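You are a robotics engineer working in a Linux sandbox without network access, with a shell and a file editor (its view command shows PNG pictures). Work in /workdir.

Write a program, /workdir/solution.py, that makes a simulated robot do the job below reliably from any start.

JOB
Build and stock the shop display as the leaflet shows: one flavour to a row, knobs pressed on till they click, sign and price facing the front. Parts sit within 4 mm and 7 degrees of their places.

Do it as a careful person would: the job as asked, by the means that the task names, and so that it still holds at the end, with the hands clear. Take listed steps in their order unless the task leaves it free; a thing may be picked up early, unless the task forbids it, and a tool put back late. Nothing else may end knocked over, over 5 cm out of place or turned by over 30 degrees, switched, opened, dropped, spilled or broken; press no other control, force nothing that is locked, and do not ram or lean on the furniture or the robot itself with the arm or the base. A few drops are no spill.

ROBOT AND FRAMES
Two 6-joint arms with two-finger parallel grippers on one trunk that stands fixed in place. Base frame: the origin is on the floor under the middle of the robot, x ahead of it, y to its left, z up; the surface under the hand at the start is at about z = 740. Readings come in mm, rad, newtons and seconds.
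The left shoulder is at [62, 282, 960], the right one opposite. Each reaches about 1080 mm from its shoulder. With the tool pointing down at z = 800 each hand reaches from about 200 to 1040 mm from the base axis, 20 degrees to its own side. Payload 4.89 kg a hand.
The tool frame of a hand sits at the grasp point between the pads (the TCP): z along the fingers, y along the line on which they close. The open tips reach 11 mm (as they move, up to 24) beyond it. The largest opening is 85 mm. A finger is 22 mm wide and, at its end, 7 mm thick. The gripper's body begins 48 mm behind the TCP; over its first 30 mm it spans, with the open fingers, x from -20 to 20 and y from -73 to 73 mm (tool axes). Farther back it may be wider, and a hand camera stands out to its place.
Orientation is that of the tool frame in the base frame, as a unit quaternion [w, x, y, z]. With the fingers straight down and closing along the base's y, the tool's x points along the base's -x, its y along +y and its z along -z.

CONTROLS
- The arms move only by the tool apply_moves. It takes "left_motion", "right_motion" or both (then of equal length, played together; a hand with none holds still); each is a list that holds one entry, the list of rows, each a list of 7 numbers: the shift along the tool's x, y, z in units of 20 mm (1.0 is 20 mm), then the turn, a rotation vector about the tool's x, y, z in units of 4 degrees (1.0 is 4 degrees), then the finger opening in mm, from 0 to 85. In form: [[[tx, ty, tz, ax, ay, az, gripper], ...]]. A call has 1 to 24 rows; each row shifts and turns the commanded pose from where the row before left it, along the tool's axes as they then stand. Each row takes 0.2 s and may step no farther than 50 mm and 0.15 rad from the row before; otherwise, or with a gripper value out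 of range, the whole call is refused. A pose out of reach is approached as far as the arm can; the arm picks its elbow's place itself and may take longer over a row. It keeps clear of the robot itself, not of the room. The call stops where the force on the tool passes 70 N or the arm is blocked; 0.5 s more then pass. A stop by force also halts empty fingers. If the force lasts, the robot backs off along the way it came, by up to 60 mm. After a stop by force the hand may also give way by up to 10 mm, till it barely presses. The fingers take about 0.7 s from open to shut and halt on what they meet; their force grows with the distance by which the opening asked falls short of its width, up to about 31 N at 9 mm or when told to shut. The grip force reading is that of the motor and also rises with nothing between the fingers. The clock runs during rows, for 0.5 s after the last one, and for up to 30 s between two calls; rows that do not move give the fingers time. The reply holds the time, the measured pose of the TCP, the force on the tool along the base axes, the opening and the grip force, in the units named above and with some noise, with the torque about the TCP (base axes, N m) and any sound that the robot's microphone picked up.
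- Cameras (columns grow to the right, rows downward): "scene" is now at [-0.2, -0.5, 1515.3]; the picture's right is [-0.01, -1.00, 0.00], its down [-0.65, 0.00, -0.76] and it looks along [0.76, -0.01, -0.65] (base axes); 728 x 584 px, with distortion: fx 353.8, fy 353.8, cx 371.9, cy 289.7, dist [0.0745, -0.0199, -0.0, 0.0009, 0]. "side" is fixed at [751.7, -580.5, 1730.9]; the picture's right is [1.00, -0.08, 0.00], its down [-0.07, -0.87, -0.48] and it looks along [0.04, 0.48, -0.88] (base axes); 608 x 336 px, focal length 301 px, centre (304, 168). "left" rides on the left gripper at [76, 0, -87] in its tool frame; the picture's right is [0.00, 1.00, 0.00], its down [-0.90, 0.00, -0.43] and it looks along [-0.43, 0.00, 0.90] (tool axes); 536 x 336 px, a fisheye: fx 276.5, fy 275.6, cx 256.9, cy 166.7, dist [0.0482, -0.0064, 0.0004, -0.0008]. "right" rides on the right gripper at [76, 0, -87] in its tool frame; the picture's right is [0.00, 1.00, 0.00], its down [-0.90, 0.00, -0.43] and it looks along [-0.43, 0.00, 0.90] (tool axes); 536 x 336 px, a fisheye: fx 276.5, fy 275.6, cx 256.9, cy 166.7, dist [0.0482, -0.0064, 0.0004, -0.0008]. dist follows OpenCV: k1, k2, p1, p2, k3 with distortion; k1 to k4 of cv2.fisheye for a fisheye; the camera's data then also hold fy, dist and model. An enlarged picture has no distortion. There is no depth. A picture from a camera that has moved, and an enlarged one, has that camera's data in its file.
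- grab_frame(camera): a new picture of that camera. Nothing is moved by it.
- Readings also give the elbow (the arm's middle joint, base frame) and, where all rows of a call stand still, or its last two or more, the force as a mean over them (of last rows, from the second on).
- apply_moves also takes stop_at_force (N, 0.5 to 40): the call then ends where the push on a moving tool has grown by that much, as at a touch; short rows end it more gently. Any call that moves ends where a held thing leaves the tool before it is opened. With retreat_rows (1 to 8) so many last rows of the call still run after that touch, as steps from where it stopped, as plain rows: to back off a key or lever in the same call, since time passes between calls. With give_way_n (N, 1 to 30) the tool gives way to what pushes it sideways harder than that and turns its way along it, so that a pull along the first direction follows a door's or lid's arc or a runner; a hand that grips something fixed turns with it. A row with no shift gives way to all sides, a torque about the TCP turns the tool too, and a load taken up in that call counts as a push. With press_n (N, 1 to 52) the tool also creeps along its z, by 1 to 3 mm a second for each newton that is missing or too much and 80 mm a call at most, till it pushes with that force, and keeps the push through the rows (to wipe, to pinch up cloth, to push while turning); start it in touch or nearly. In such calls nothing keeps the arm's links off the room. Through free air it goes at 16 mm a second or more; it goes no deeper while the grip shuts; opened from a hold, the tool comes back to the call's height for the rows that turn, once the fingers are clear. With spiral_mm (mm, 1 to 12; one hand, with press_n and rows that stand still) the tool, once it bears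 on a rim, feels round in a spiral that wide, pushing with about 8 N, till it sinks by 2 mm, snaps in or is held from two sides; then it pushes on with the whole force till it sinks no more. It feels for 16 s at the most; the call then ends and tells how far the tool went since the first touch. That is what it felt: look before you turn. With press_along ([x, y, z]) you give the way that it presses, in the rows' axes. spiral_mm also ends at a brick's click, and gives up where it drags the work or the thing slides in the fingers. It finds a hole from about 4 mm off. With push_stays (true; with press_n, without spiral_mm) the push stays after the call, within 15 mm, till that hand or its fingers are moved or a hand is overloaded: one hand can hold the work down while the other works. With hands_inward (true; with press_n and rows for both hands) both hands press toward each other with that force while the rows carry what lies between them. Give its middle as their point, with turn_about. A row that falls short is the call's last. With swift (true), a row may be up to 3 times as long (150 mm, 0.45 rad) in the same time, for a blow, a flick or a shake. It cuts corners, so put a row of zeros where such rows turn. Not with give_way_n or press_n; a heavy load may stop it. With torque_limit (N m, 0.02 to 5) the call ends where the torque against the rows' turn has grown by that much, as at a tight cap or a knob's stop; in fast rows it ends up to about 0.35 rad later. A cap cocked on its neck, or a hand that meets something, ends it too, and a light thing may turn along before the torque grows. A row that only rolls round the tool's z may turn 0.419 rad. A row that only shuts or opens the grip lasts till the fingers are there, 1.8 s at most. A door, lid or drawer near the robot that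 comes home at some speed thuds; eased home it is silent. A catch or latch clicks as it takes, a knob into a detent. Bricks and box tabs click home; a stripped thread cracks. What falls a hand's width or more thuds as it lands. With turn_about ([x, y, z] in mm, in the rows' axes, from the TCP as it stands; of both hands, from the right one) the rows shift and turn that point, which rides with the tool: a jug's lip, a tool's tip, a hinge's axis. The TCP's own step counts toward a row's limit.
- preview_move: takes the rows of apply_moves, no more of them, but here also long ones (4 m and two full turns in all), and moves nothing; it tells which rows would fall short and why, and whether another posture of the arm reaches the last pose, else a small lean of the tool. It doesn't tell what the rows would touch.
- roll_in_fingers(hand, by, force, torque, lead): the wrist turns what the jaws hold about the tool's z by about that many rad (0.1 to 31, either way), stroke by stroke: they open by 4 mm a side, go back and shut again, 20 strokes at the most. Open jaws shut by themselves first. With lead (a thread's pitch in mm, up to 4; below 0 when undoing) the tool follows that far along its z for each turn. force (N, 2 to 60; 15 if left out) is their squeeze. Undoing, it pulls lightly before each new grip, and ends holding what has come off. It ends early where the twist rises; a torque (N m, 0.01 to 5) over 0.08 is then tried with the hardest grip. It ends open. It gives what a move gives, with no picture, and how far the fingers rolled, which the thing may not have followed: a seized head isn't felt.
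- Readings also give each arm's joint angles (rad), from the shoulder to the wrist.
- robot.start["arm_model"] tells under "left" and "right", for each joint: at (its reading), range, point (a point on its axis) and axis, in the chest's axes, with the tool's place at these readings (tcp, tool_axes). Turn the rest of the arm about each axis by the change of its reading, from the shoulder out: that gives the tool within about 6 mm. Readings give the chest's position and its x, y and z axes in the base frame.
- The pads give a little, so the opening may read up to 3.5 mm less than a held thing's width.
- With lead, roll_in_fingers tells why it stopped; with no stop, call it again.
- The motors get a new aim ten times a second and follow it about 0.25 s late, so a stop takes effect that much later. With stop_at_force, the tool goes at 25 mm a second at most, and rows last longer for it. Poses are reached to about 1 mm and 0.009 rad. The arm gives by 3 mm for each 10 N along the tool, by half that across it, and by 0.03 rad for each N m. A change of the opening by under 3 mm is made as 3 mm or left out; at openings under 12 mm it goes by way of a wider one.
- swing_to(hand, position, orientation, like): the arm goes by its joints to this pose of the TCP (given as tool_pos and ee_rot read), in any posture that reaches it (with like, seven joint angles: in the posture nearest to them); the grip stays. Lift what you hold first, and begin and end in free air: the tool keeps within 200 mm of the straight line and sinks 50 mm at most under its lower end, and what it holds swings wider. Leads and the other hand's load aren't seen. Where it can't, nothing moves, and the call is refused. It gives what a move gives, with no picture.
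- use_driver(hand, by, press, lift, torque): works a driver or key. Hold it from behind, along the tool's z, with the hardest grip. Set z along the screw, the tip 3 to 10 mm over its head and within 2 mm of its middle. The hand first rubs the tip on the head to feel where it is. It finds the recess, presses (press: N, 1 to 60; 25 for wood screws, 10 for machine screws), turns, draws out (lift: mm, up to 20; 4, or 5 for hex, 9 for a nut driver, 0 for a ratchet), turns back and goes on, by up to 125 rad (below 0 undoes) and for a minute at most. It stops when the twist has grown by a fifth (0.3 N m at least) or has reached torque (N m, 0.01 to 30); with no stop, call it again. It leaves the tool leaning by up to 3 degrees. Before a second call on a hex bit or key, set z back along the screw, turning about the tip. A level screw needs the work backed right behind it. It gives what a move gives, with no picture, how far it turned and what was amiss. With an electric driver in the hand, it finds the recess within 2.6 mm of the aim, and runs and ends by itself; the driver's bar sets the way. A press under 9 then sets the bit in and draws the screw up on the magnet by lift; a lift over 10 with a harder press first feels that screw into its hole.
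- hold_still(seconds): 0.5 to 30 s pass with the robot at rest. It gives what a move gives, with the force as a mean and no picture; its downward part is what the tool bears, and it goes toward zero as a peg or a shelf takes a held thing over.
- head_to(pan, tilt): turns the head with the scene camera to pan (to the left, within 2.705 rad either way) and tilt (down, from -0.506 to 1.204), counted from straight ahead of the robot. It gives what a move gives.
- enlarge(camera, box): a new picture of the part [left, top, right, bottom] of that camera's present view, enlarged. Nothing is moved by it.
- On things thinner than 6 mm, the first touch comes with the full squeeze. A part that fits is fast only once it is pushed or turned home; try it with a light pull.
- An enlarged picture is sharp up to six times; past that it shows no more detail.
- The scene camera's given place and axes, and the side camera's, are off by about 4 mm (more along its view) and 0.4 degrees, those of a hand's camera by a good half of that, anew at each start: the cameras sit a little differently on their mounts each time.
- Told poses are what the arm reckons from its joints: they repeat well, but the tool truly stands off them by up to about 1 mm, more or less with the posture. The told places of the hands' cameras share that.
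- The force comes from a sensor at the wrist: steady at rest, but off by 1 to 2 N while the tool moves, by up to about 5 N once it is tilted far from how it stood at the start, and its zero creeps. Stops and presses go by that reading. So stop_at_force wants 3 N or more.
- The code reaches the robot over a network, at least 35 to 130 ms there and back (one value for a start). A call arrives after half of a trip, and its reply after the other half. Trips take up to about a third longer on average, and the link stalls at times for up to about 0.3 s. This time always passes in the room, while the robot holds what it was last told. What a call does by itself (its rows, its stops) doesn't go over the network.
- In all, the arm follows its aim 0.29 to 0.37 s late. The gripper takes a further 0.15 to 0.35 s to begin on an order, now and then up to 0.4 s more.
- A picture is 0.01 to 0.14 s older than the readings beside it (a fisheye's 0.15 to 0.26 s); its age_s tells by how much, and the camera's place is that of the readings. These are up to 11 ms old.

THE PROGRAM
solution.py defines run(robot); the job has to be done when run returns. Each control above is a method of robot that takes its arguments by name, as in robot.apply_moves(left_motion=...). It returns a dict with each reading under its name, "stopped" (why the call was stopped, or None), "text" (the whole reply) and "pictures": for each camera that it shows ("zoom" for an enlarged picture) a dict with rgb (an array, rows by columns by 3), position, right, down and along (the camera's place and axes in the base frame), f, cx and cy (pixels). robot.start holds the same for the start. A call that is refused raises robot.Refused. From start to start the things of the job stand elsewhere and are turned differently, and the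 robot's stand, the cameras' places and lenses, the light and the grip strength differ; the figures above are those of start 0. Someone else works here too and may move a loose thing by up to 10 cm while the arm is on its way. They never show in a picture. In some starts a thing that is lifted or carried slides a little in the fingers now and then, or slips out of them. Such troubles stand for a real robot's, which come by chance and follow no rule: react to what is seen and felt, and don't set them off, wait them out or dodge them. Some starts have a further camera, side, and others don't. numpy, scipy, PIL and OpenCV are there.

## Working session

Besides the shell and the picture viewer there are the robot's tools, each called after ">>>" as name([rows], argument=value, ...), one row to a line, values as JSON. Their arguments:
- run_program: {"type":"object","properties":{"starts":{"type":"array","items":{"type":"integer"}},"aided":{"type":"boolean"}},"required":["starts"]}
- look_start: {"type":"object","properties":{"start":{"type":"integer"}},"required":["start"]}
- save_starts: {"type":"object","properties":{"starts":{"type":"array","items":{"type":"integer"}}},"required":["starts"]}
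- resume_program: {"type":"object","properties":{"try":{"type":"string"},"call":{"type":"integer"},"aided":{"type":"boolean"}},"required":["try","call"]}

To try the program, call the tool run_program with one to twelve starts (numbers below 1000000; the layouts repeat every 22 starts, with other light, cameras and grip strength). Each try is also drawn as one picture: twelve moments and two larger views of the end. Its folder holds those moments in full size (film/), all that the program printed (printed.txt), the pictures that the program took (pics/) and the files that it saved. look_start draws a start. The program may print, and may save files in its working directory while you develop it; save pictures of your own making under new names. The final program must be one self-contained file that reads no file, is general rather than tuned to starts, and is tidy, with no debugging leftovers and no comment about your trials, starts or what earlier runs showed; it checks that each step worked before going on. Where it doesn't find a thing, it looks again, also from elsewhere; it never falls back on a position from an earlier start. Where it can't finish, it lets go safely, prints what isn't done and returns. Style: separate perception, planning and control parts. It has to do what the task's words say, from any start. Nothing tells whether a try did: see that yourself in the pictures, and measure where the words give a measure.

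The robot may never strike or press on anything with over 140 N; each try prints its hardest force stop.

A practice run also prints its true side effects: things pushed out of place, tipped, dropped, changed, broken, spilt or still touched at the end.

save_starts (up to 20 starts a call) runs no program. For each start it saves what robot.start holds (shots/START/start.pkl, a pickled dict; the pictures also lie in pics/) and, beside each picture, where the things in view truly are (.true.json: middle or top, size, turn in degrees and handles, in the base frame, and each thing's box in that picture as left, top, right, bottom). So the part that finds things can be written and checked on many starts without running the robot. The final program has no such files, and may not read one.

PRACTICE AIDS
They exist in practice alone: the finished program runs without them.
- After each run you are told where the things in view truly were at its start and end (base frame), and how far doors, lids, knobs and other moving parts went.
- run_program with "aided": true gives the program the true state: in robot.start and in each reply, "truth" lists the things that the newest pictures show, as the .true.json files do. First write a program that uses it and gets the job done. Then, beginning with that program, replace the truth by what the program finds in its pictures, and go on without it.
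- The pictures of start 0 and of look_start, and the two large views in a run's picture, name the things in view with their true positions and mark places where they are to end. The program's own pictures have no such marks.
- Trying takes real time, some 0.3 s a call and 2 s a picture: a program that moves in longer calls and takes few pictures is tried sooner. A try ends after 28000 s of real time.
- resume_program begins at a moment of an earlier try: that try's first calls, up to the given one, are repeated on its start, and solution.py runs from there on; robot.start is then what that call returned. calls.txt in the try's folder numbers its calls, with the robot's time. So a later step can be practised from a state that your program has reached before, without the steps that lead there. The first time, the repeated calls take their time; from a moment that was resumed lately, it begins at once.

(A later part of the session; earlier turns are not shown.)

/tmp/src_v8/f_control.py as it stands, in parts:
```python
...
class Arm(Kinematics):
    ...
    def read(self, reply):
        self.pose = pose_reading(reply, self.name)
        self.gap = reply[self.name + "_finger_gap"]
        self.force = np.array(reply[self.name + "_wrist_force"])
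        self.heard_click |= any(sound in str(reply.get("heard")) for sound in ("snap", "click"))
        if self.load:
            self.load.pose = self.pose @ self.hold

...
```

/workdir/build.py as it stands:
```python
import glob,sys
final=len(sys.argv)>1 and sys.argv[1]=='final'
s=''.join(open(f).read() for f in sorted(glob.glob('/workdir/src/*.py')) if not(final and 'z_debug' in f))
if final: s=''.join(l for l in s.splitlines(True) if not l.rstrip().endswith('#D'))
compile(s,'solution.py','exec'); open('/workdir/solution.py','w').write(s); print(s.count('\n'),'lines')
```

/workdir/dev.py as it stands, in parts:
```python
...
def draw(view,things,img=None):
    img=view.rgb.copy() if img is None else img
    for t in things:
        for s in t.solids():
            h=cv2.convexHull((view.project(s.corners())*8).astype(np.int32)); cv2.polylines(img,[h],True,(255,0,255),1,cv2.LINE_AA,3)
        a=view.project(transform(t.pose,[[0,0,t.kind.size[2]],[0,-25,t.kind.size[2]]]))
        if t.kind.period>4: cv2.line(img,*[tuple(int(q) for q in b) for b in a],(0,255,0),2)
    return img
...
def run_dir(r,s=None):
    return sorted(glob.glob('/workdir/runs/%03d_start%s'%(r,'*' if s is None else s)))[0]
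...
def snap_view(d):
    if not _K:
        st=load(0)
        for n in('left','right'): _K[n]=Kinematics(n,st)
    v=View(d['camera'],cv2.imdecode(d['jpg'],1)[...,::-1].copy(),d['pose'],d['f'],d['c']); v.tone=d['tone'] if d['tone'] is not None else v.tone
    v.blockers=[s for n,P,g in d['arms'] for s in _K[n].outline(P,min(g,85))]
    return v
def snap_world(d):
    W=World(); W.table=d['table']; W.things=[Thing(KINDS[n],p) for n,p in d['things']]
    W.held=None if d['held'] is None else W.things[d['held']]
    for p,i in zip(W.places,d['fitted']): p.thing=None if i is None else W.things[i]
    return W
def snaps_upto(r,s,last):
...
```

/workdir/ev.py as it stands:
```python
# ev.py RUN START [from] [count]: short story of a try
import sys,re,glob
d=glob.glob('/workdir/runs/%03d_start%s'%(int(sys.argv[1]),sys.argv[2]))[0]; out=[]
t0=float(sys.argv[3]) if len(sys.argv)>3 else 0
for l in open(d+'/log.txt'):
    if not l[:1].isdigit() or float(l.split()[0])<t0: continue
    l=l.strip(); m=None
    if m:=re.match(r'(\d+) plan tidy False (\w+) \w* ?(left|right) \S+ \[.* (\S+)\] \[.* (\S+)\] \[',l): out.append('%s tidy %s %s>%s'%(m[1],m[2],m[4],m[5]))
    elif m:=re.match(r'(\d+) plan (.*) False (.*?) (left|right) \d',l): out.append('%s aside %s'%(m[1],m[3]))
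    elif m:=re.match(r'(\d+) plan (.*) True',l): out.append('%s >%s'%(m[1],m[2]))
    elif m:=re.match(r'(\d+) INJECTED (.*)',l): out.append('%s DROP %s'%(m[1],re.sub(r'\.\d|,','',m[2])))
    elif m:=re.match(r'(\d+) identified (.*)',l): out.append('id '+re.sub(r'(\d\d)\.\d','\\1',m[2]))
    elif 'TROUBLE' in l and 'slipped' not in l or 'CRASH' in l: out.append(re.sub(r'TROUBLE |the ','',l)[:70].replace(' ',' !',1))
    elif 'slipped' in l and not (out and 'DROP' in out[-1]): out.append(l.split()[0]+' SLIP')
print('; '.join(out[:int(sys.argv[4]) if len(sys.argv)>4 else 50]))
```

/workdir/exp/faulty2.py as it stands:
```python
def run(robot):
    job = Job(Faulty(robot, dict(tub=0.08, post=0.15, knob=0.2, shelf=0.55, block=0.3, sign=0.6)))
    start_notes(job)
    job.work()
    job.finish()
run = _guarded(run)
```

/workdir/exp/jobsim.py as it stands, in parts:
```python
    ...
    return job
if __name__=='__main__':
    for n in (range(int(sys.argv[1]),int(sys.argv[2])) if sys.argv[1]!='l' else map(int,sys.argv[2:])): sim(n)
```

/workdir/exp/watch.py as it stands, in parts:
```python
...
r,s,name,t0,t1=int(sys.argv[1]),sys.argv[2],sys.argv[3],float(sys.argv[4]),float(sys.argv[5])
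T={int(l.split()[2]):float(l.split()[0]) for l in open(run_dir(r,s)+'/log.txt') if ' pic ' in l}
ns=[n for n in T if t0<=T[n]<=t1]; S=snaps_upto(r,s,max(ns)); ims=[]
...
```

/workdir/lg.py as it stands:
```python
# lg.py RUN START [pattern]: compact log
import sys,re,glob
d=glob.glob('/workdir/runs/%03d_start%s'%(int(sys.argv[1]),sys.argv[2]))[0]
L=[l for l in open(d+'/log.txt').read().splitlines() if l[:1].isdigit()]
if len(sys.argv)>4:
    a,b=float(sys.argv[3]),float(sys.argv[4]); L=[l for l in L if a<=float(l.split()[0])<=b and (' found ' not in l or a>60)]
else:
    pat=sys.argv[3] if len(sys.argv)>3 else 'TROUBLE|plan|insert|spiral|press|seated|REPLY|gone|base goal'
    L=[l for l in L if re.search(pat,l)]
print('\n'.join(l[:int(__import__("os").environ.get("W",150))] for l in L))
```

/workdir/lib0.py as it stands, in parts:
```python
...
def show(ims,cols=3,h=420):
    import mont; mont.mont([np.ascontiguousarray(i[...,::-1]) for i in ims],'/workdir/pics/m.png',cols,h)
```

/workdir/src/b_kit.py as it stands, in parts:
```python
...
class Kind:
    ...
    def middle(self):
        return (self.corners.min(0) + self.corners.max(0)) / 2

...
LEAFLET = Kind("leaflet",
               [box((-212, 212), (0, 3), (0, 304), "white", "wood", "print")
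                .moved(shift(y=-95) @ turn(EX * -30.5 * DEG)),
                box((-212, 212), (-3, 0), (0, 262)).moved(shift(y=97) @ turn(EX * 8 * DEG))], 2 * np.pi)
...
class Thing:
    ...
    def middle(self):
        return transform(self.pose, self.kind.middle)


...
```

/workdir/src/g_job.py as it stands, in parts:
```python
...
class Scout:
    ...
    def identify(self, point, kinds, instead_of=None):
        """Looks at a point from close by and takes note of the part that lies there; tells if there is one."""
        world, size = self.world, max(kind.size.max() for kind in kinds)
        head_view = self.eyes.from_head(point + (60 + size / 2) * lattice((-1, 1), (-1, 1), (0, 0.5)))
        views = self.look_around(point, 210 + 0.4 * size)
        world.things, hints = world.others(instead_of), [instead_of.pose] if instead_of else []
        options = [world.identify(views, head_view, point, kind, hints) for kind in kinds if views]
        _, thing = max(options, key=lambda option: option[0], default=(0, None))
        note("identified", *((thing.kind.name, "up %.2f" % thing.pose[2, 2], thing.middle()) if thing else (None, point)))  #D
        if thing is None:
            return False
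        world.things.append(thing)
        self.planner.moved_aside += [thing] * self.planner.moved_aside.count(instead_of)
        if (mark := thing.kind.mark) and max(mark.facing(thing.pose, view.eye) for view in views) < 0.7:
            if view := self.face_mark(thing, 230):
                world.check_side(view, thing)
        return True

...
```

```bash
cd /workdir; for s in 2 4 5 6 8; do echo "== $s"; python3 ev.py 30 $s 400 22 | cut -c1-900; python3 lg.py 30 $s "INJECTED" | tail -2;  python3 lg.py 30 $s "pic.*scene" | tail -4 | tr '\n' ' '; done
```

```text
== 2
id price block up -0.00 [659 -51 747]; 409 tidy price -0.0>1.0; id price block up 1.00 [659 -50 756]; 515 >left tall post; 529 SLIP; id tall post up 1.00 [882 -393 781]; 551 >left tall post; 565 DROP tall post [882 -394 852]; id tall post up 1.00 [882 -392 781]; 591 >left tall post; 627 >right tall post; 663 >left short post; 674 DROP short post [832 -339 825]; id short post up 1.00 [832 -337 764]; 700 >left short post; 733 >right short post; 800 >middle shelf; 823 DROP shelf [741 -154 904]; id None [706 -287 754]; id None [745 -134 791]; id None [1121 -262 754]; id None [1159 -285 754]
674 INJECTED short post [832.2, -339.4, 825.0]
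823 INJECTED shelf [741.7, -154.1, 904.9]
1634 pic 759 scene 1643 pic 764 scene 1662 pic 772 scene 1682 pic 781 scene == 4
416 >middle shelf; 432 DROP shelf [793 -149 905]; id None [737 -214 754]; id None [937 -123 754]; id None [795 -56 792]; id None [913 -105 754]; id None [1100 -216 754]; id None [906 -142 754]; id None [912 -79 754]; id None [709 -199 754]; id None [831 -145 770]; id None [739 -184 770]; id None [1138 -193 754]; id None [1046 -184 786]; id None [1206 187 754]; 699 >middle shelf; 786 !no shelf is to be found; id None [919 -101 754]; id None [685 -202 754]; id None [759 -122 786]; id None [861 -56 825]; id None [1102 -215 754]
257 INJECTED short post [640.9, -57.1, 824.8]
432 INJECTED shelf [793.1, -149.0, 905.0]
1389 pic 638 scene 1407 pic 646 scene 1448 pic 661 scene 1469 pic 670 scene == 5
430 >right short post; 472 >middle shelf; 488 DROP shelf [760 -282 906]; id None [1147 -207 754]; id None [873 -300 754]; id None [631 -273 758]; id None [776 -266 754]; id None [640 -107 770]; id None [1044 -226 766]; id None [1194 187 754]; id shelf up 1.00 [760 -306 765]; 702 tidy shelf 1.0>1.0; id knob up 1.00 [852 -318 750]; id knob up 1.00 [715 -296 750]; 755 >middle shelf; 803 >top shelf; 824 SLIP; id shelf up 1.00 [675 -492 746]; 845 >top shelf; 870 DROP shelf [815 -119 890]; id None [892 -163 746]; 898 !shelf is not seen from close by
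488 INJECTED shelf [760.6, -282.2, 906.0]
870 INJECTED shelf [815.9, -119.3, 890.1]
884 pic 420 scene 904 pic 427 scene 904 pic 428 scene 904 pic 429 scene == 6
410 >middle shelf; 456 >top shelf; 481 DROP shelf [861 -23 890]; id shelf up 1.00 [860 -25 849]; 514 tidy shelf 1.0>1.0; 544 >top shelf; 554 DROP shelf [859 -153 890]; id shelf up 1.00 [872 -193 746]; 584 !no way to get at shelf; id shelf up 1.00 [872 -193 746]; 596 !no way to get at shelf; id shelf up 1.00 [872 -193 746]; 608 !no way to get at shelf; id shelf up 1.00 [872 -193 746]; 620 !no way to get at shelf; id shelf up 1.00 [872 -193 746]; 633 !no way to get at shelf; id shelf up 1.00 [872 -193 746]; 645 !no way to get at shelf; id shelf up 1.00 [871 -193 746]; 657 !no way to get at shelf; id shelf up 1.00 [872 -193 746]
481 INJECTED shelf [861.9, -23.1, 890.3]
554 INJECTED shelf [859.7, -153.4, 890.2]
682 pic 330 scene 694 pic 335 scene 706 pic 340 scene 717 pic 345 scene == 8
402 >left short post; 424 DROP short post [781 56 856]; id short post up 1.00 [780 57 784]; 454 >right short post; 498 >middle shelf; 537 >top shelf; 555 DROP shelf [799 -136 913]; id None [907 -86 754]; id shelf up 0.92 [835 -133 792]; 600 tidy shelf 0.9>1.0; 634 >top shelf; 651 DROP shelf [846 -62 888]; id shelf up 0.91 [811 -73 816]; 679 !no way to get at shelf; id shelf up 0.91 [811 -73 816]; 697 !no way to get at shelf; id shelf up 0.91 [811 -73 816]; 709 !no way to get at shelf; id shelf up 0.91 [811 -73 816]; 721 !no way to get at shelf; id shelf up 0.91 [811 -73 816]; 732 !no way to get at shelf
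555 INJECTED shelf [799.1, -136.6, 913.9]
651 INJECTED shelf [846.8, -62.7, 888.7]
791 pic 360 scene 803 pic 365 scene 815 pic 370 scene 826 pic 375 scene 
```

```bash
cd /workdir && cat > exp/grid.py <<'E'
# grid.py RUN S:n[r] ...
from dev import *
r=int(sys.argv[1]); ims=[]
for a in sys.argv[2:]:
    s,n=a.split(':'); raw=n.endswith('r'); n=int(n.rstrip('r')); S=snaps_upto(r,s,n); v=snap_view(S[n]); W=snap_world(S[n])
    im=v.rgb.copy() if raw else draw(v,[t for t in W.things if (t.middle()-v.eye)@v.pose[:3,2]>30 and t.kind is not LEAFLET])
    cv2.putText(im,a,(5,30),0,1,(255,255,0),2); ims.append(im)
show(ims,int(os.environ.get('C',3)),int(os.environ.get('H',420)))
E
python3 -m exp.grid 30 2:759r 4:646r 5:420r 6:345r 8:375r 8:360r
```

```text
(no output)
```

View /workdir/pics/m.png

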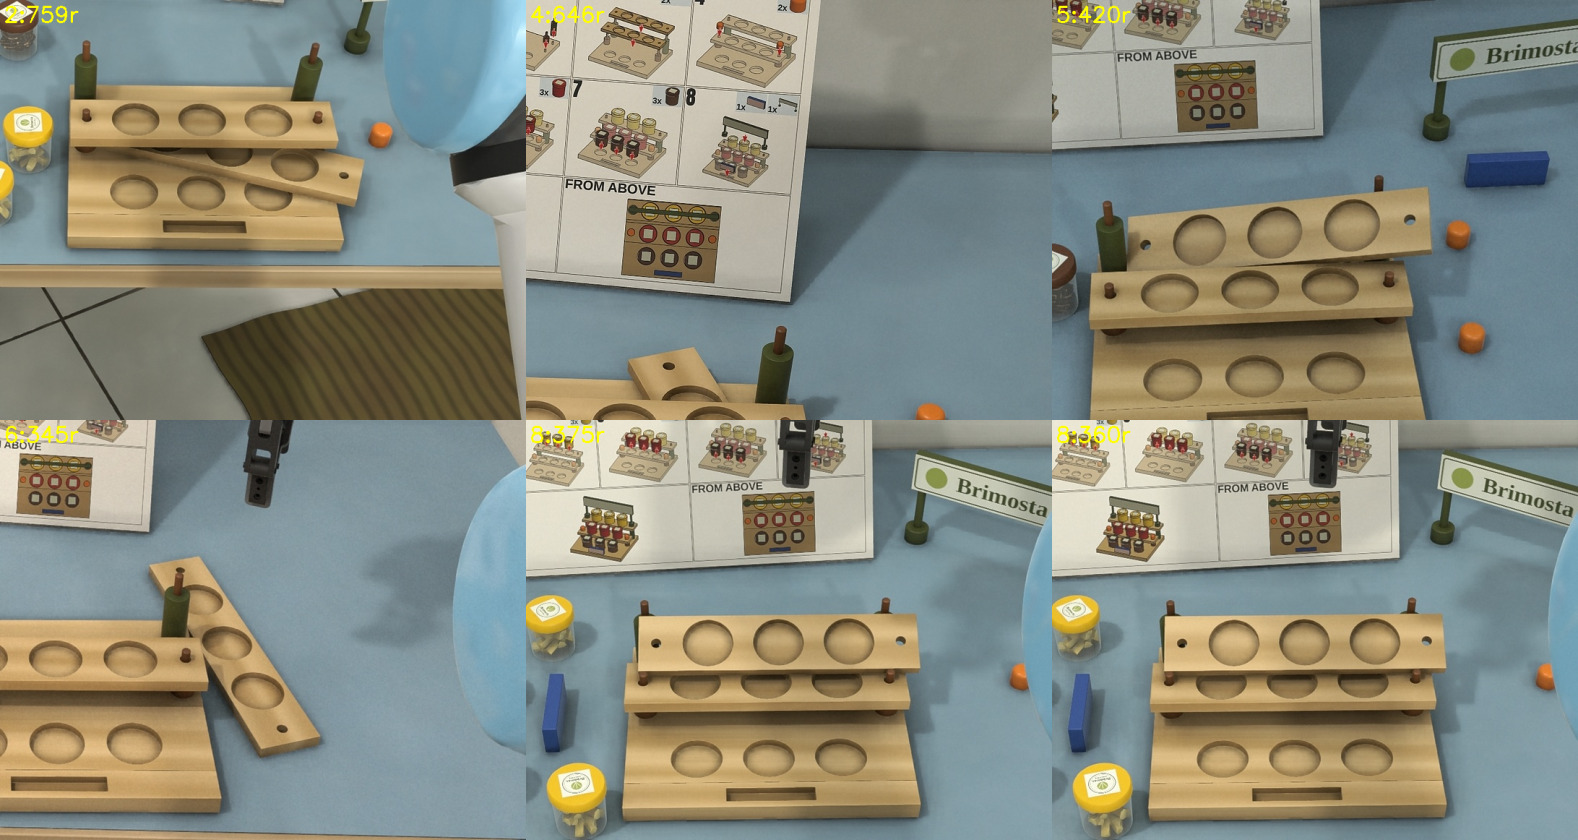

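```bash
cd /workdir; cat > exp/idsets.py <<'E'
from dev import *
def idsets(r,s,t0=0,t1=9999):
    L=open(run_dir(r,s)+'/log.txt').read().splitlines(); pics=[]; out=[]
    for l in L:
        w=l.split()
        if len(w)>2 and w[1]=='pic': pics.append((int(w[2]),w[3]))
        if len(w)>2 and w[1]=='identified' and t0<=float(w[0])<=t1:
            k=max(i for i,p in enumerate(pics) if p[1]=='scene')
            out.append((int(w[0]),[p[0] for p in pics[k:]],np.array(l[l.rindex('[')+1:l.rindex(']')].split(),float),' '.join(w[2:4])))
    return out
if __name__=='__main__':
    for s,a,b in((2,823,1000),(4,432,600),(5,488,710),(5,870,999),(6,481,515),(8,555,700)):
        print(s)
        for x in idsets(30,s,a,b): print('  ',*x)
E
python3 -m exp.idsets
```

```text
2
   850 [406, 409, 411] [ 706.3 -287.9  754. ] None [706.3
   860 [412, 414, 416] [ 745.8 -134.6  791.9] None [745.8
   880 [421, 423, 426] [1121.3 -262.2  754. ] None [1121.3
   938 [441, 444, 447] [1159.9 -285.5  754. ] None [1159.9
   970 [456, 458, 460] [ 635.6 -142.3  770. ] None [635.6
   988 [464, 466, 469] [1038.7 -258.3  782. ] None [1038.7
4
   463 [220, 223, 225] [ 737.8 -214.6  754. ] None [737.8
   475 [226, 228, 230] [ 937.3 -123.4  754. ] None [937.3
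   487 [231, 233, 235] [795.1 -56.1 792. ] None [795.1
   502 [238, 240, 242] [ 913.4 -105.3  754. ] None [913.4
   519 [245, 247, 250] [1100.4 -216.1  754. ] None [1100.4
   550 [257, 259, 261] [ 906.1 -142.3  754. ] None [906.1
   564 [264, 266, 268] [912.2 -79.4 754. ] None [912.2
   576 [269, 271, 273] [ 709.2 -199.2  754. ] None [709.2
   588 [274, 276, 278] [ 831.7 -145.8  770. ] None [831.7
   599 [279, 281, 283] [ 739.8 -184.   770. ] None [739.8
5
   529 [250, 252, 255] [1147.2 -207.6  754. ] None [1147.2
   541 [256, 259, 261] [ 873.4 -300.3  754. ] None [873.4
   573 [269, 271, 273] [ 631.9 -273.8  758. ] None [631.9
   588 [276, 278, 280] [ 776.2 -266.8  754. ] None [776.2
   641 [295, 297, 299] [ 640.2 -107.1  770. ] None [640.2
   661 [303, 305, 308] [1044.5 -226.6  766. ] None [1044.5
   685 [313, 315, 318] [1194.  187.  754.] None [1194.0
   702 [319, 323, 325] [ 760.6 -306.9  765.9] shelf up
5
   898 [420, 423, 425] [ 892.6 -163.2  746. ] None [892.6
6
   514 [247, 251, 254] [860.1 -25.  849.1] shelf up
8
   587 [263, 266, 268] [907.7 -86.4 754. ] None [907.7
   600 [269, 271, 273] [ 835.7 -133.9  792.4] shelf up
   679 [305, 308, 310] [811.3 -73.6 816. ] shelf up
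   697 [315, 317, 319] [811.4 -73.8 816. ] shelf up
```

```bash
cd /workdir && python3 build.py && wc -l src/*.py solution.py
```

```text
2798 lines
   236 src/a_geometry.py
   226 src/b_kit.py
   118 src/c_robot.py
   513 src/d_perception.py
   461 src/d_world.py
   507 src/e_planning.py
   123 src/f_control.py
   549 src/g_job.py
    65 src/z_debug.py
  2798 solution.py
  5596 total
```

```bash
cd /workdir && cat src/d_world.py
```

```text
# ======================================================================================
# Perception: the cameras, and what is known of the work
# ======================================================================================

UNTUNED_DOUBT = (30.0, 30.0, 20.0, 0.01, 0.01, 0.15)
ROUGH_DOUBT = (30.0, 30.0, 0.05, 1e-3, 1e-3, 0.15)
FLAT_DOUBT = (6.0, 6.0, 0.05, 1e-3, 1e-3, 0.08)
SEATED_DOUBT = (1.0, 1.0, 0.4, 0.004, 0.004, 0.005)
FREE_DOUBT = (4.0, 4.0, 4.0, 0.08, 0.08, 0.08)
GRIPPED_DOUBT = (0.6, 0.5, 0.5, 0.004, 0.006, 0.01)
SLID_DOUBT = (0.8, 0.5, 5.0, 0.004, 0.03, 0.01)
TWISTED_DOUBT = (5.0, 0.8, 5.0, 0.01, 0.15, 0.03)
HEAD_DOUBT = (2.0, 2.0, 4.0, 0.002, 0.002, 0.002)
POSTURE_DOUBT = (1.5, 1.5, 1.5, 0.003, 0.003, 0.003)
NO_DOUBT = (1e-3, 1e-3, 1e-3, 1e-5, 1e-5, 1e-5)
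MOUNT_DOUBT = {"left": (2.5, 2.5, 3.5, 0.005, 0.005, 0.005), "right": (2.5, 2.5, 3.5, 0.005, 0.005, 0.005),
               "scene": (20.0, 20.0, 20.0, 0.02, 0.02, 0.02)}


def camera_pose(picture):
    axes = np.c_[picture["right"], picture["down"], picture["along"]]
    return make_pose(picture["position"], Rotation.from_matrix(axes).as_matrix())


def sight_base(view, region):
    """The base as a camera that isn't tuned yet sees it within a region, or None."""
    match = Matcher(view, BASE, view.outline(view.blockers, 3.0)).search(region)
    if not match.good:
        return None
    unknowns = [Unknown([Thing(BASE, pose)], pose, UNTUNED_DOUBT) for pose in BASE.twins(match.pose)]
    for unknown in unknowns:
        fit_edges([view], [unknown], unknown.things, 8.0)
    best = max(unknowns, key=lambda unknown: unknown.agreement)
    note("sighted", view.camera, best.things[0].pose[:3, 3], *[unknown.agreement for unknown in unknowns])  #D
    return best.things[0] if best.borne_out else None


class Eyes:
    """Takes the pictures and keeps each camera's mounting error and colour cast."""

    def __init__(self, robot, arms):
        self.robot, self.arms = robot, arms
        self.lenses = robot.start["pictures"]
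        self.mounts = {camera: np.eye(4) for camera in MOUNT_DOUBT}
        self.tones = dict.fromkeys(MOUNT_DOUBT)

    def enlarge(self, camera, low, high):
        limits = self.lenses[camera]["rgb"].shape[1::-1]
        frame = [int(edge) for edge in np.clip([low, high], 0, limits).ravel()]
        picture = self.robot.enlarge(camera=camera, box=frame)["pictures"]["zoom"]
        blockers = [solid for arm in self.arms for solid in arm.solids()]
        view = View(camera, picture["rgb"], camera_pose(picture) @ self.mounts[camera], picture["f"],
                    (picture["cx"], picture["cy"]), blockers, self.tones[camera])
        self.tones[camera] = view.tone
        snapshot(view)  #D
        return view

    def from_hand(self, arm, half_width=185):
        lens = self.lenses[arm.name]
        return self.enlarge(arm.name, (lens["cx"] - half_width, 0), (lens["cx"] + half_width, 2 * lens["cy"]))

    def from_head(self, points):
        lens = self.lenses["scene"]
        local = transform(inverse(camera_pose(lens)), points)
        slopes = local[:, :2] / local[:, 2:]
        squares = dot(slopes, slopes)[:, None]
        pixels = slopes * (1 + lens["dist"][0] * squares + lens["dist"][1] * squares ** 2) * lens["f"]
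        pixels += (lens["cx"], lens["cy"])
        return self.enlarge("scene", pixels.min(0) - 4, pixels.max(0) + 4)

    def overview(self):
        """The whole table top, seen from the head."""
        return stitch([self.from_head(lattice((540, 1200), (y - 260, y + 260), (TABLE, TABLE + 120)))
                       for y in (-60, -500, 380)])

    def line_up(self, view, seen, pose):
        """Corrects a camera's mounting so that what it saw in one pose stands in another."""
        corrected = pose @ inverse(seen) @ view.pose
        self.mounts[view.camera] = self.mounts[view.camera] @ inverse(view.pose) @ corrected
        view.pose = corrected

    def calibrate(self, base, head_view, hand_views):
        """Finds how the cameras really sit from several views of the base; tells if that worked."""
        region, views = circle(base.pose[:, 3], 50), hand_views + [head_view]
        if not (from_hand := first_of(sight_base(view, region) for view in hand_views)):
            return False
        base.pose = on_table(from_hand.pose)
        if from_head := sight_base(head_view, region):
            seen = min(BASE.twins(from_head.pose), key=lambda pose: misfit(BASE, pose, base.pose)[1])
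            self.line_up(head_view, seen, base.pose)
        told = {view.camera: view.pose for view in views}
        unknown = Unknown([base], base.pose, FLAT_DOUBT)
        fit_edges(views, [unknown], [base], 10.0, {camera: MOUNT_DOUBT[camera] for camera in told})
        note("calibration", unknown.agreement)  #D
        if unknown.agreement < 0.7:
            return False
        for camera, pose in {view.camera: view.pose for view in views}.items():
            self.mounts[camera] = self.mounts[camera] @ inverse(told[camera]) @ pose
        return True


class World:
    """What is known of the table, the loose parts and the display."""

    def __init__(self):
        self.table = None
        self.things = []
        self.steps = leaflet_steps()
        self.places = [place for step in self.steps for place in step]
        self.held = None
        self.upset = False  # whether parts may have fallen

    @property
    def base(self):
        return next((thing for thing in self.things if thing.kind is BASE), None)

    def next_place(self):
        return next((place for place in self.places if not place.thing), None)

    def fitted(self):
        return [place.thing for place in self.places if place.thing]

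    def display(self):
        return [self.base] + self.fitted()

    def display_span(self, height=220):
        return transform(self.base.pose, lattice((-145, 145), (-120, 120), (0, height)))

    def loose(self, *kinds):
        taken = self.fitted() + [self.held]
        return [thing for thing in self.things if thing not in taken and (not kinds or thing.kind in kinds)]

    def astray(self):
        """The loose parts that don't stand on the table."""
        return [thing for thing in self.loose() if thing.pose[2, 2] < np.cos(6 * DEG) or thing.pose[2, 3] > TABLE + 6]

    def missing(self):
        return [kind for kind, count in KIT.items() if sum(thing.kind is kind for thing in self.things) < count]

    def others(self, *things):
        return [thing for thing in self.things if thing not in things]

    def forget(self, thing, fallen=False):
        self.things.remove(thing)
        self.upset |= fallen or not thing.upright
        for place in self.places:
            if place.thing is thing:
                place.thing = None

    def goal(self, place):
        """The pose for a part, allowing for the play of the parts that carry it."""
        due, found = [], []
        for support in place.supports:
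            if support.thing:
                marks = np.outer((-PEG_X, PEG_X) if support.kind is SHELF else (0,), EX)
                due.append(transform(support.pose, marks))
                seen = transform(inverse(self.base.pose) @ support.thing.pose, marks)
                found.append(seen[np.argsort(seen[:, 0])])
        if not due:
            return self.base.pose @ place.pose
        due, found = np.vstack(due), np.vstack(found)
        twist = np.arctan2(*(found[-1] - found[0])[1::-1]) if len(due) > 1 else 0.0
        play = shift(*(found - due).mean(0)[:2]) @ turn(EZ * twist, due.mean(0))
        return self.base.pose @ play @ place.pose

    def covered(self, view, but=(), margin=3.0):
        """Mask of the pixels that the robot and the known things account for."""
        masks = [view.accounted_for(thing) for thing in self.others(*but)]
        return np.any([view.outline(view.blockers, margin)] + masks, 0)

    def matcher(self, view, kind, but=()):
        covered = self.covered(view, but)
        if kind is LEAFLET:
            covered |= ~view.hull(np.c_[self.table, np.full(4, TABLE)])
        return Matcher(view, kind, covered, solids_of(self.loose(LEAFLET)))

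    def levels(self):
        """Outline and height over the table of each surface on which a part can land."""
        levels = [(self.table, 0.0)]
        for board in self.others(self.held):
            if board.kind in (BASE, SHELF):
                top = board.solids()[0].corners()[[1, 3, 7, 5]]
                floors = [hollow.moved(board.pose) for hollow in board.kind.hollows[:len(POCKET_XS)]]
                levels += [(top[:, :2], top[0, 2] - TABLE)]
                levels += [(circle(floor.pose[:, 3], floor.half[0]), floor.lowest() - TABLE) for floor in floors]
        return levels

    def find(self, view, kind):
        """One more part of a kind that stands on the table in a view, or None."""
        match = self.matcher(view, kind).search(self.table)
        misleading = kind is PRICE or (kind is SIGN and view.camera != "scene")
        thing = Thing(kind, match.pose, sure=not self.upset and not misleading)
        if match.good and kind is LEAFLET:
            self.refine(view, thing, match.pose, ROUGH_DOUBT, 40.0)
        if match.good and (kind is LEAFLET or self.refine(view, thing, match.pose)) and self.has_room(thing):
            note("found", kind.name, thing.pose[:3, 3], match.score, match.share)  #D
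            return thing
        return None

    def find_missing(self, view):
        """Looks for the parts whose whereabouts aren't known; returns those found."""
        known = len(self.things)
        for kind in self.missing():
            while kind in self.missing() and (thing := self.find(view, kind)):
                self.things.append(thing)
        return self.things[known:]

    def strays(self, view):
        """Points where a view shows something unknown, first those with the colours of the missing parts."""
        rows, columns = np.indices(view.rgb.shape[:2])
        ground = view.on_level(np.c_[columns.ravel(), rows.ravel()], TABLE)
        over_work = (inside_by(self.table, ground) > 8).reshape(rows.shape) | view.outline(solids_of(self.display()))
        known = self.covered(view, margin=8.0) | view.outline(solids_of(self.loose(LEAFLET)), 8.0)
        strange = over_work & ~known & (view.chances["table"] < 0.3) & (view.rgb.max(-1) > 0)
        strange = cv2.morphologyEx(strange.astype(np.uint8), cv2.MORPH_OPEN, np.ones((4, 4), np.uint8))
        count, patches, _, centres = cv2.connectedComponentsWithStats(strange)
        colours = {colour for kind in self.missing() for colour in kind.solids[0].colours}
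        weights = np.bincount(patches.ravel(), (0.2 + view.chance(colours)).ravel())
        found = []
        for patch in range(1, count):
            ray = view.on_level(centres[[patch] * 40], TABLE + np.linspace(170, 14, 40)[:, None])
            free = clearance(solids_of(self.things), ray[:, None], np.array([8.0])) > 0
            point = ray[max(np.cumprod(free).sum() - 1, 0)]
            found.append((weights[patch] * (length(point - view.eye) / view.focal) ** 2, point))
        return [point for area, point in sorted(found, key=lambda stray: -stray[0]) if area > 90]

    def resting_poses(self, matchers, point):
        """The likeliest poses for a part near a point: resting on a surface, or in the place that is next."""
        kind, place = matchers[0].kind, self.next_place()
        region, levels = circle(point, 45 + kind.size.max() / 4), self.levels()
        heights = {round(height) for outline, height in levels if inside_by(outline, point) > -40}
        options = []
        for rest in kind.rests:
            matches = [matcher.search(region, raised(rest, height)) for height in heights for matcher in matchers]
            rated = [(appearance(matchers, match.pose), match.pose) for match in matches if match.good]
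            options += sorted(rated, key=lambda option: -option[0])[:2 + (len(heights) > 2)]
        poses = [pose for looks, pose in options if looks > max(option[0] for option in options) - 0.3]
        if place and place.kind is kind and length((point - self.goal(place)[:3, 3])[:2]) < 50 + kind.size.max() / 2:
            poses += [raised(self.goal(place), height) for height in (0, place.depth / 2, place.depth)]
        return poses

    def try_pose(self, views, matchers, thing, doubt):
        """Fits a thing from the pose that it is given; tells how well the views then bear it out, or 0."""
        unknown = Unknown([thing], make_pose(thing.middle()), doubt)
        fit_edges(views, [unknown], self.things, 4.0)
        looks = appearance(matchers, thing.pose)
        note("  lies", thing.kind.name, thing.middle(), thing.pose[2, 2], unknown.agreement, unknown.count, looks, mark_shows(views, thing))  #D
        if not unknown.borne_out or looks < 0.35 or not self.has_room(thing):
            return 0.0
        return unknown.agreement + looks + self.likelihood(views, thing)

    def identify(self, views, head_view, point, kind, hints=()):
        """How well the views bear out a part of a kind near a point, lying any way, and that part or None."""
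        matchers, from_head = [self.matcher(view, kind) for view in views], self.matcher(head_view, kind)
        starts, best = self.resting_poses(matchers, point) + list(hints), (1.15, None)
        if any(from_head.judge(pose).good for start in starts for pose in kind.twins(start)):
            matchers.append(from_head)
        for start in starts:
            for guess, doubt, handicap in ((start, FLAT_DOUBT, 0.0), (tumble(matchers, start), FREE_DOUBT, 0.14)):
                for pose in kind.twins(guess):
                    thing = Thing(kind, pose)
                    merit = self.try_pose(views, matchers, thing, doubt) - handicap
                    if merit > best[0]:
                        best = (merit, Thing(kind, self.settled(kind, thing.pose)))
        return best

    @staticmethod
    def likelihood(views, thing):
        """What speaks for the way up that a part is thought to be: its mark, and that few parts land on their heads."""
        return 0.4 * mark_shows(views, thing) + 0.03 * thing.upright - 0.1 * (thing.pose[2, 2] < -0.5)

    def settled(self, kind, pose):
        """A pose with any slight tilt or height over a surface taken out."""
        up, middle = pose[:3, 2], transform(pose, kind.middle)
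        if up[2] < np.cos(5 * DEG):
            return pose
        pose = turn(swing(up, EZ), middle) @ pose
        drop = min((TABLE + height - pose[2, 3] for _, height in self.levels()), key=abs)
        return raised(pose, drop * (abs(drop) < 2.5))

    def check_side(self, view, thing):
        """Corrects which way round a part is by its label's colours, and which way up by its mark."""
        matcher = self.matcher(view, thing.kind, [thing])
        twins = [Thing(thing.kind, pose) for pose in thing.kind.twins(thing.pose)]
        scores = [matcher.near(twin.pose).score for twin in twins]
        likely = [twin for twin, score in zip(twins, scores) if score > max(scores) - 0.2]
        note("side", thing.kind.name, np.array(scores) * 10, np.array([self.likelihood([view], twin) for twin in twins]) * 10)  #D
        thing.pose = max(likely, key=lambda twin: self.likelihood([view], twin)).pose

    def refine(self, view, thing, start, doubt=FLAT_DOUBT, reach=4.0):
        """Fits a thing to its edges, from a pose and at that height; tells how well they agree, or 0."""
        before, thing.pose = thing.pose, start
        unknown = Unknown([thing], make_pose(start[:3, 3]), doubt)
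        fit_edges([view], [unknown], self.things, reach)
        if not unknown.borne_out:
            thing.pose = before
        return unknown.agreement * unknown.borne_out

    def has_room(self, thing):
        """Whether a thing sinks no deeper into the others, their pins apart, than into a pocket."""
        spheres = thing.kind.spheres
        bodies = [solid for solid in solids_of(self.others(thing)) if solid.half[0] > 4.5]
        return clearance(bodies, transform(thing.pose[None], spheres[:, :3]), spheres[:, 3])[0] > -POCKET_DEPTH - 1.5

    def check_lengthwise(self, matcher, thing):
        """Corrects the pose of a long part that was pushed along its length, where its sides still seem to fit."""
        poses = np.array([thing.pose @ shift(x) for x in range(-110, 111, 5)])
        best = matcher.near(poses[np.argmax(matcher.rate(poses)[0])])
        if misfit(thing.kind, best.pose, thing.pose)[0] > 8:
            here, there = (Unknown([Thing(thing.kind, pose)], pose, FLAT_DOUBT) for pose in (thing.pose, best.pose))
            for unknown in (here, there):
                fit_edges([matcher.view], [unknown], self.others(thing), 4.0)
            note("  along", thing.kind.name, (inverse(thing.pose) @ best.pose)[:2, 3], here.agreement, here.count, there.agreement, there.count)  #D
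            if there.agreement > max(here.agreement + 0.15, 0.7) and there.count > max(0.8 * here.count, 60):
                thing.pose = there.things[0].pose

    def still_there(self, view, thing, exact):
        """Whether a view shows a part at or near where it was, or None if it doesn't tell."""
        matcher = self.matcher(view, thing.kind, [thing])
        if thing.kind.period:
            self.check_lengthwise(matcher, thing)
        pose, match = thing.pose, matcher.near(thing.pose)
        if not exact and match.good and length((match.pose - pose)[:3, 3]) < 7:
            return True
        agreement = self.refine(view, thing, pose) if exact or match.share > 0.5 else 0.0
        if agreement < 0.7 and match.good:
            fitted, thing.pose = thing.pose, match.pose
            if self.refine(view, thing, match.pose) < agreement:
                thing.pose = fitted
        if agreement or match.good:
            return True
        note("not seen", thing.kind.name, thing.pose[:2, 3], match.score, match.share)  #D
        body = view.outline(thing.solids()[:1]) & ~view.outline(view.blockers, 3.0)
        bare = view.chances["table"][body].sum() / (body.sum() + 50)
        return False if bare > 0.7 or (match.share > 0.5 and (match.score < -0.3 or bare > 0.25)) else None

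    def check_loose(self, view, target=None):
        """Checks the loose parts in a view, or those around a target, and looks for any that are gone.

        Returns the parts that were seen.  A part that seems gone at a mere glance is kept as an obstacle, in doubt.
        """
        things = [thing for thing in self.loose(*PARTS) if view.shows(view.project(thing.middle()))]
        exact = []
        if target:
            things = [thing for thing in things
                      if length((thing.middle() - target.middle())[:2]) < 110 + thing.kind.size[0] / 2]
            exact = [thing for thing in things if thing is target or thing.kind not in (SHELF, SIGN)]
        seen = self.find_missing(view)
        answers = {thing: self.still_there(view, thing, thing in exact) for thing in things}
        gone = [thing for thing in things if answers[thing] is False]
        for thing in gone:
            self.forget(thing)
        seen += self.find_missing(view) if gone else []
        for thing in gone if target or view.camera != "scene" else ():
            if thing is not target and thing.kind in self.missing() and self.has_room(thing):
                thing.sure = False
                self.things.append(thing)
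        return seen + [thing for thing in things if answers[thing]]

    def fit_display(self, views, reach=5.0):
        """Fits the base and all that stands on it as one; tells whether it was seen there."""
        things = self.display()
        before = [thing.pose for thing in things]
        unknown = Unknown(things, self.base.pose, FLAT_DOUBT)
        heads = {"scene": HEAD_DOUBT} if len({view.camera == "scene" for view in views}) > 1 else {}
        fit_edges(views, [unknown], self.things, reach, heads)
        note("display", (self.base.pose - before[0])[:3, 3], unknown.agreement, unknown.count)  #D
        if not unknown.borne_out:
            for thing, pose in zip(things, before):
                thing.pose = pose
        return bool(unknown.borne_out)

    def lined_up(self, views):
        """The hands' views, each with its pose corrected by the display that it shows."""
        for view in views:
            unknown = Unknown(self.display(), self.base.pose, NO_DOUBT)
            fit_edges([view], [unknown], self.things, 4.0, {view.camera: POSTURE_DOUBT})
            note("  lined up", unknown.agreement, unknown.count)  #D
        return views

    def fit_seated(self, views, things):
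        """Fits parts of the display within their play."""
        for thing in things:
            before, unknown = thing.pose, Unknown([thing], thing.pose, SEATED_DOUBT)
            fit_edges(views, [unknown], self.things, 1.8)
            note("  seat", thing.kind.name, unknown.agreement, unknown.count, delta(before, before, thing.pose))  #D
            if not unknown.borne_out:
                thing.pose = before

    def fit_anew(self, views, thing, frame, guesses, lowest=-np.inf):
        """Fits a thing from guesses: each a motion of a frame, a doubt and a handicap, the likeliest first.

        Returns the number of the guess that was borne out best, or None, and its agreement.
        """
        expected, best = thing.pose, (-1.0, None, 0.0, thing.pose)
        for number, (motion, doubt, handicap) in enumerate(guesses):
            if best[0] > 0.95 - handicap:
                break
            thing.pose = frame @ motion @ inverse(frame) @ expected
            unknown = Unknown([thing], frame @ motion, doubt)
            fit_edges(views, [unknown], self.things, np.clip(1.2 * max(doubt), 2, 5))
            note("  fit", thing.kind.name, unknown.agreement, unknown.count, delta(frame, expected, thing.pose))  #D
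            if unknown.borne_out and thing.pose[2, 3] > lowest and unknown.agreement - handicap > best[0]:
                best = (unknown.agreement - handicap, number, unknown.agreement, thing.pose)
        _, number, agreement, thing.pose = best
        return number, agreement

    def fit_held(self, views, tool):
        """Fits the part in a hand; tells whether it was seen, and whether it has slid."""
        closing = unit(tool[:3, 1] * (1, 1, 0))
        frame = make_pose(transform(tool, EZ * 14), np.c_[np.cross(closing, EZ), closing, EZ])
        twists = np.array([0, -12, 12]) / self.held.kind.size.max()
        guesses = [(shift(), GRIPPED_DOUBT, 0.0), (shift(z=-6), SLID_DOUBT, 0.14), (shift(z=-12), SLID_DOUBT, 0.17)]
        guesses += [(turn(EY * angle), TWISTED_DOUBT, 0.18) for angle in twists] + [(shift(z=4), SLID_DOUBT, 0.2)]
        if self.held.kind in (SHELF, SIGN):
            guesses += [(shift(x), TWISTED_DOUBT, 0.2) for x in sorted(range(-55, 56, 10), key=abs)]
        number, agreement = self.fit_anew(views, self.held, frame, guesses)
        return agreement > (0.68 if self.held.kind.period else 0.45), bool(number)

    def fit_placed(self, views, thing):
        """Fits a part that should be in its place; tells whether it was seen, and whether it surely sits."""
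        frame = make_pose(thing.pose[:3, 3], self.base.pose[:3, :3])
        motions = [shift(), shift(z=5), shift(z=11)] + [shift(*(6 * way + 7 * EZ)) for way in ring(4)]
        guesses = [(shift(), SEATED_DOUBT, 0.0)] + [(motion, FREE_DOUBT, 0.11) for motion in motions]
        number, agreement = self.fit_anew(views, thing, frame, guesses, thing.pose[2, 3] - 2)
        return number is not None, number == 0 and agreement > 0.84

    def in_place(self, thing, place):
        distance, angle = misfit(thing.kind, thing.pose, self.base.pose @ place.pose)
        if distance < 30: note("seated", place.name, distance, angle / DEG, (inverse(self.base.pose @ place.pose) @ thing.pose)[:3, 3])  #D
        return distance < 3.2 and angle < 5 * DEG

    def landed_in(self, place):
        """A loose part that happens to sit right in a place, or None."""
        return first_of(thing for thing in self.loose(place.kind) if self.in_place(thing, place))

    def display_stands(self, view):
        """Whether the head's view shows the display where it is thought to be."""
        things = [Thing(thing.kind, thing.pose) for thing in self.display()]
        unknown = Unknown(things, self.base.pose, FLAT_DOUBT)
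        fit_edges([view], [unknown], things + self.others(*self.display()), 5.0)
        return unknown.borne_out and misfit(BASE, things[0].pose, self.base.pose)[0] < 4

    def find_display(self, view):
        """Looks for the display around where it last stood; tells whether it was found."""
        things, pose = self.display(), self.base.pose
        solids = [solid.moved(inverse(pose)) for solid in solids_of(things)]
        matcher = self.matcher(view, Kind("display", solids, 2 * np.pi), things)
        match = matcher.search(circle(pose[:, 3], 150))
        if not match.good:
            return False
        found = min((match.pose, match.pose @ turn(EZ * np.pi)), key=lambda option: misfit(BASE, option, pose)[1])
        self.move_display(found)
        return self.fit_display([view], 8.0)

    def move_display(self, pose):
        motion = on_table(pose) @ inverse(self.base.pose)
        for thing in self.display():
            thing.pose = motion @ thing.pose
```

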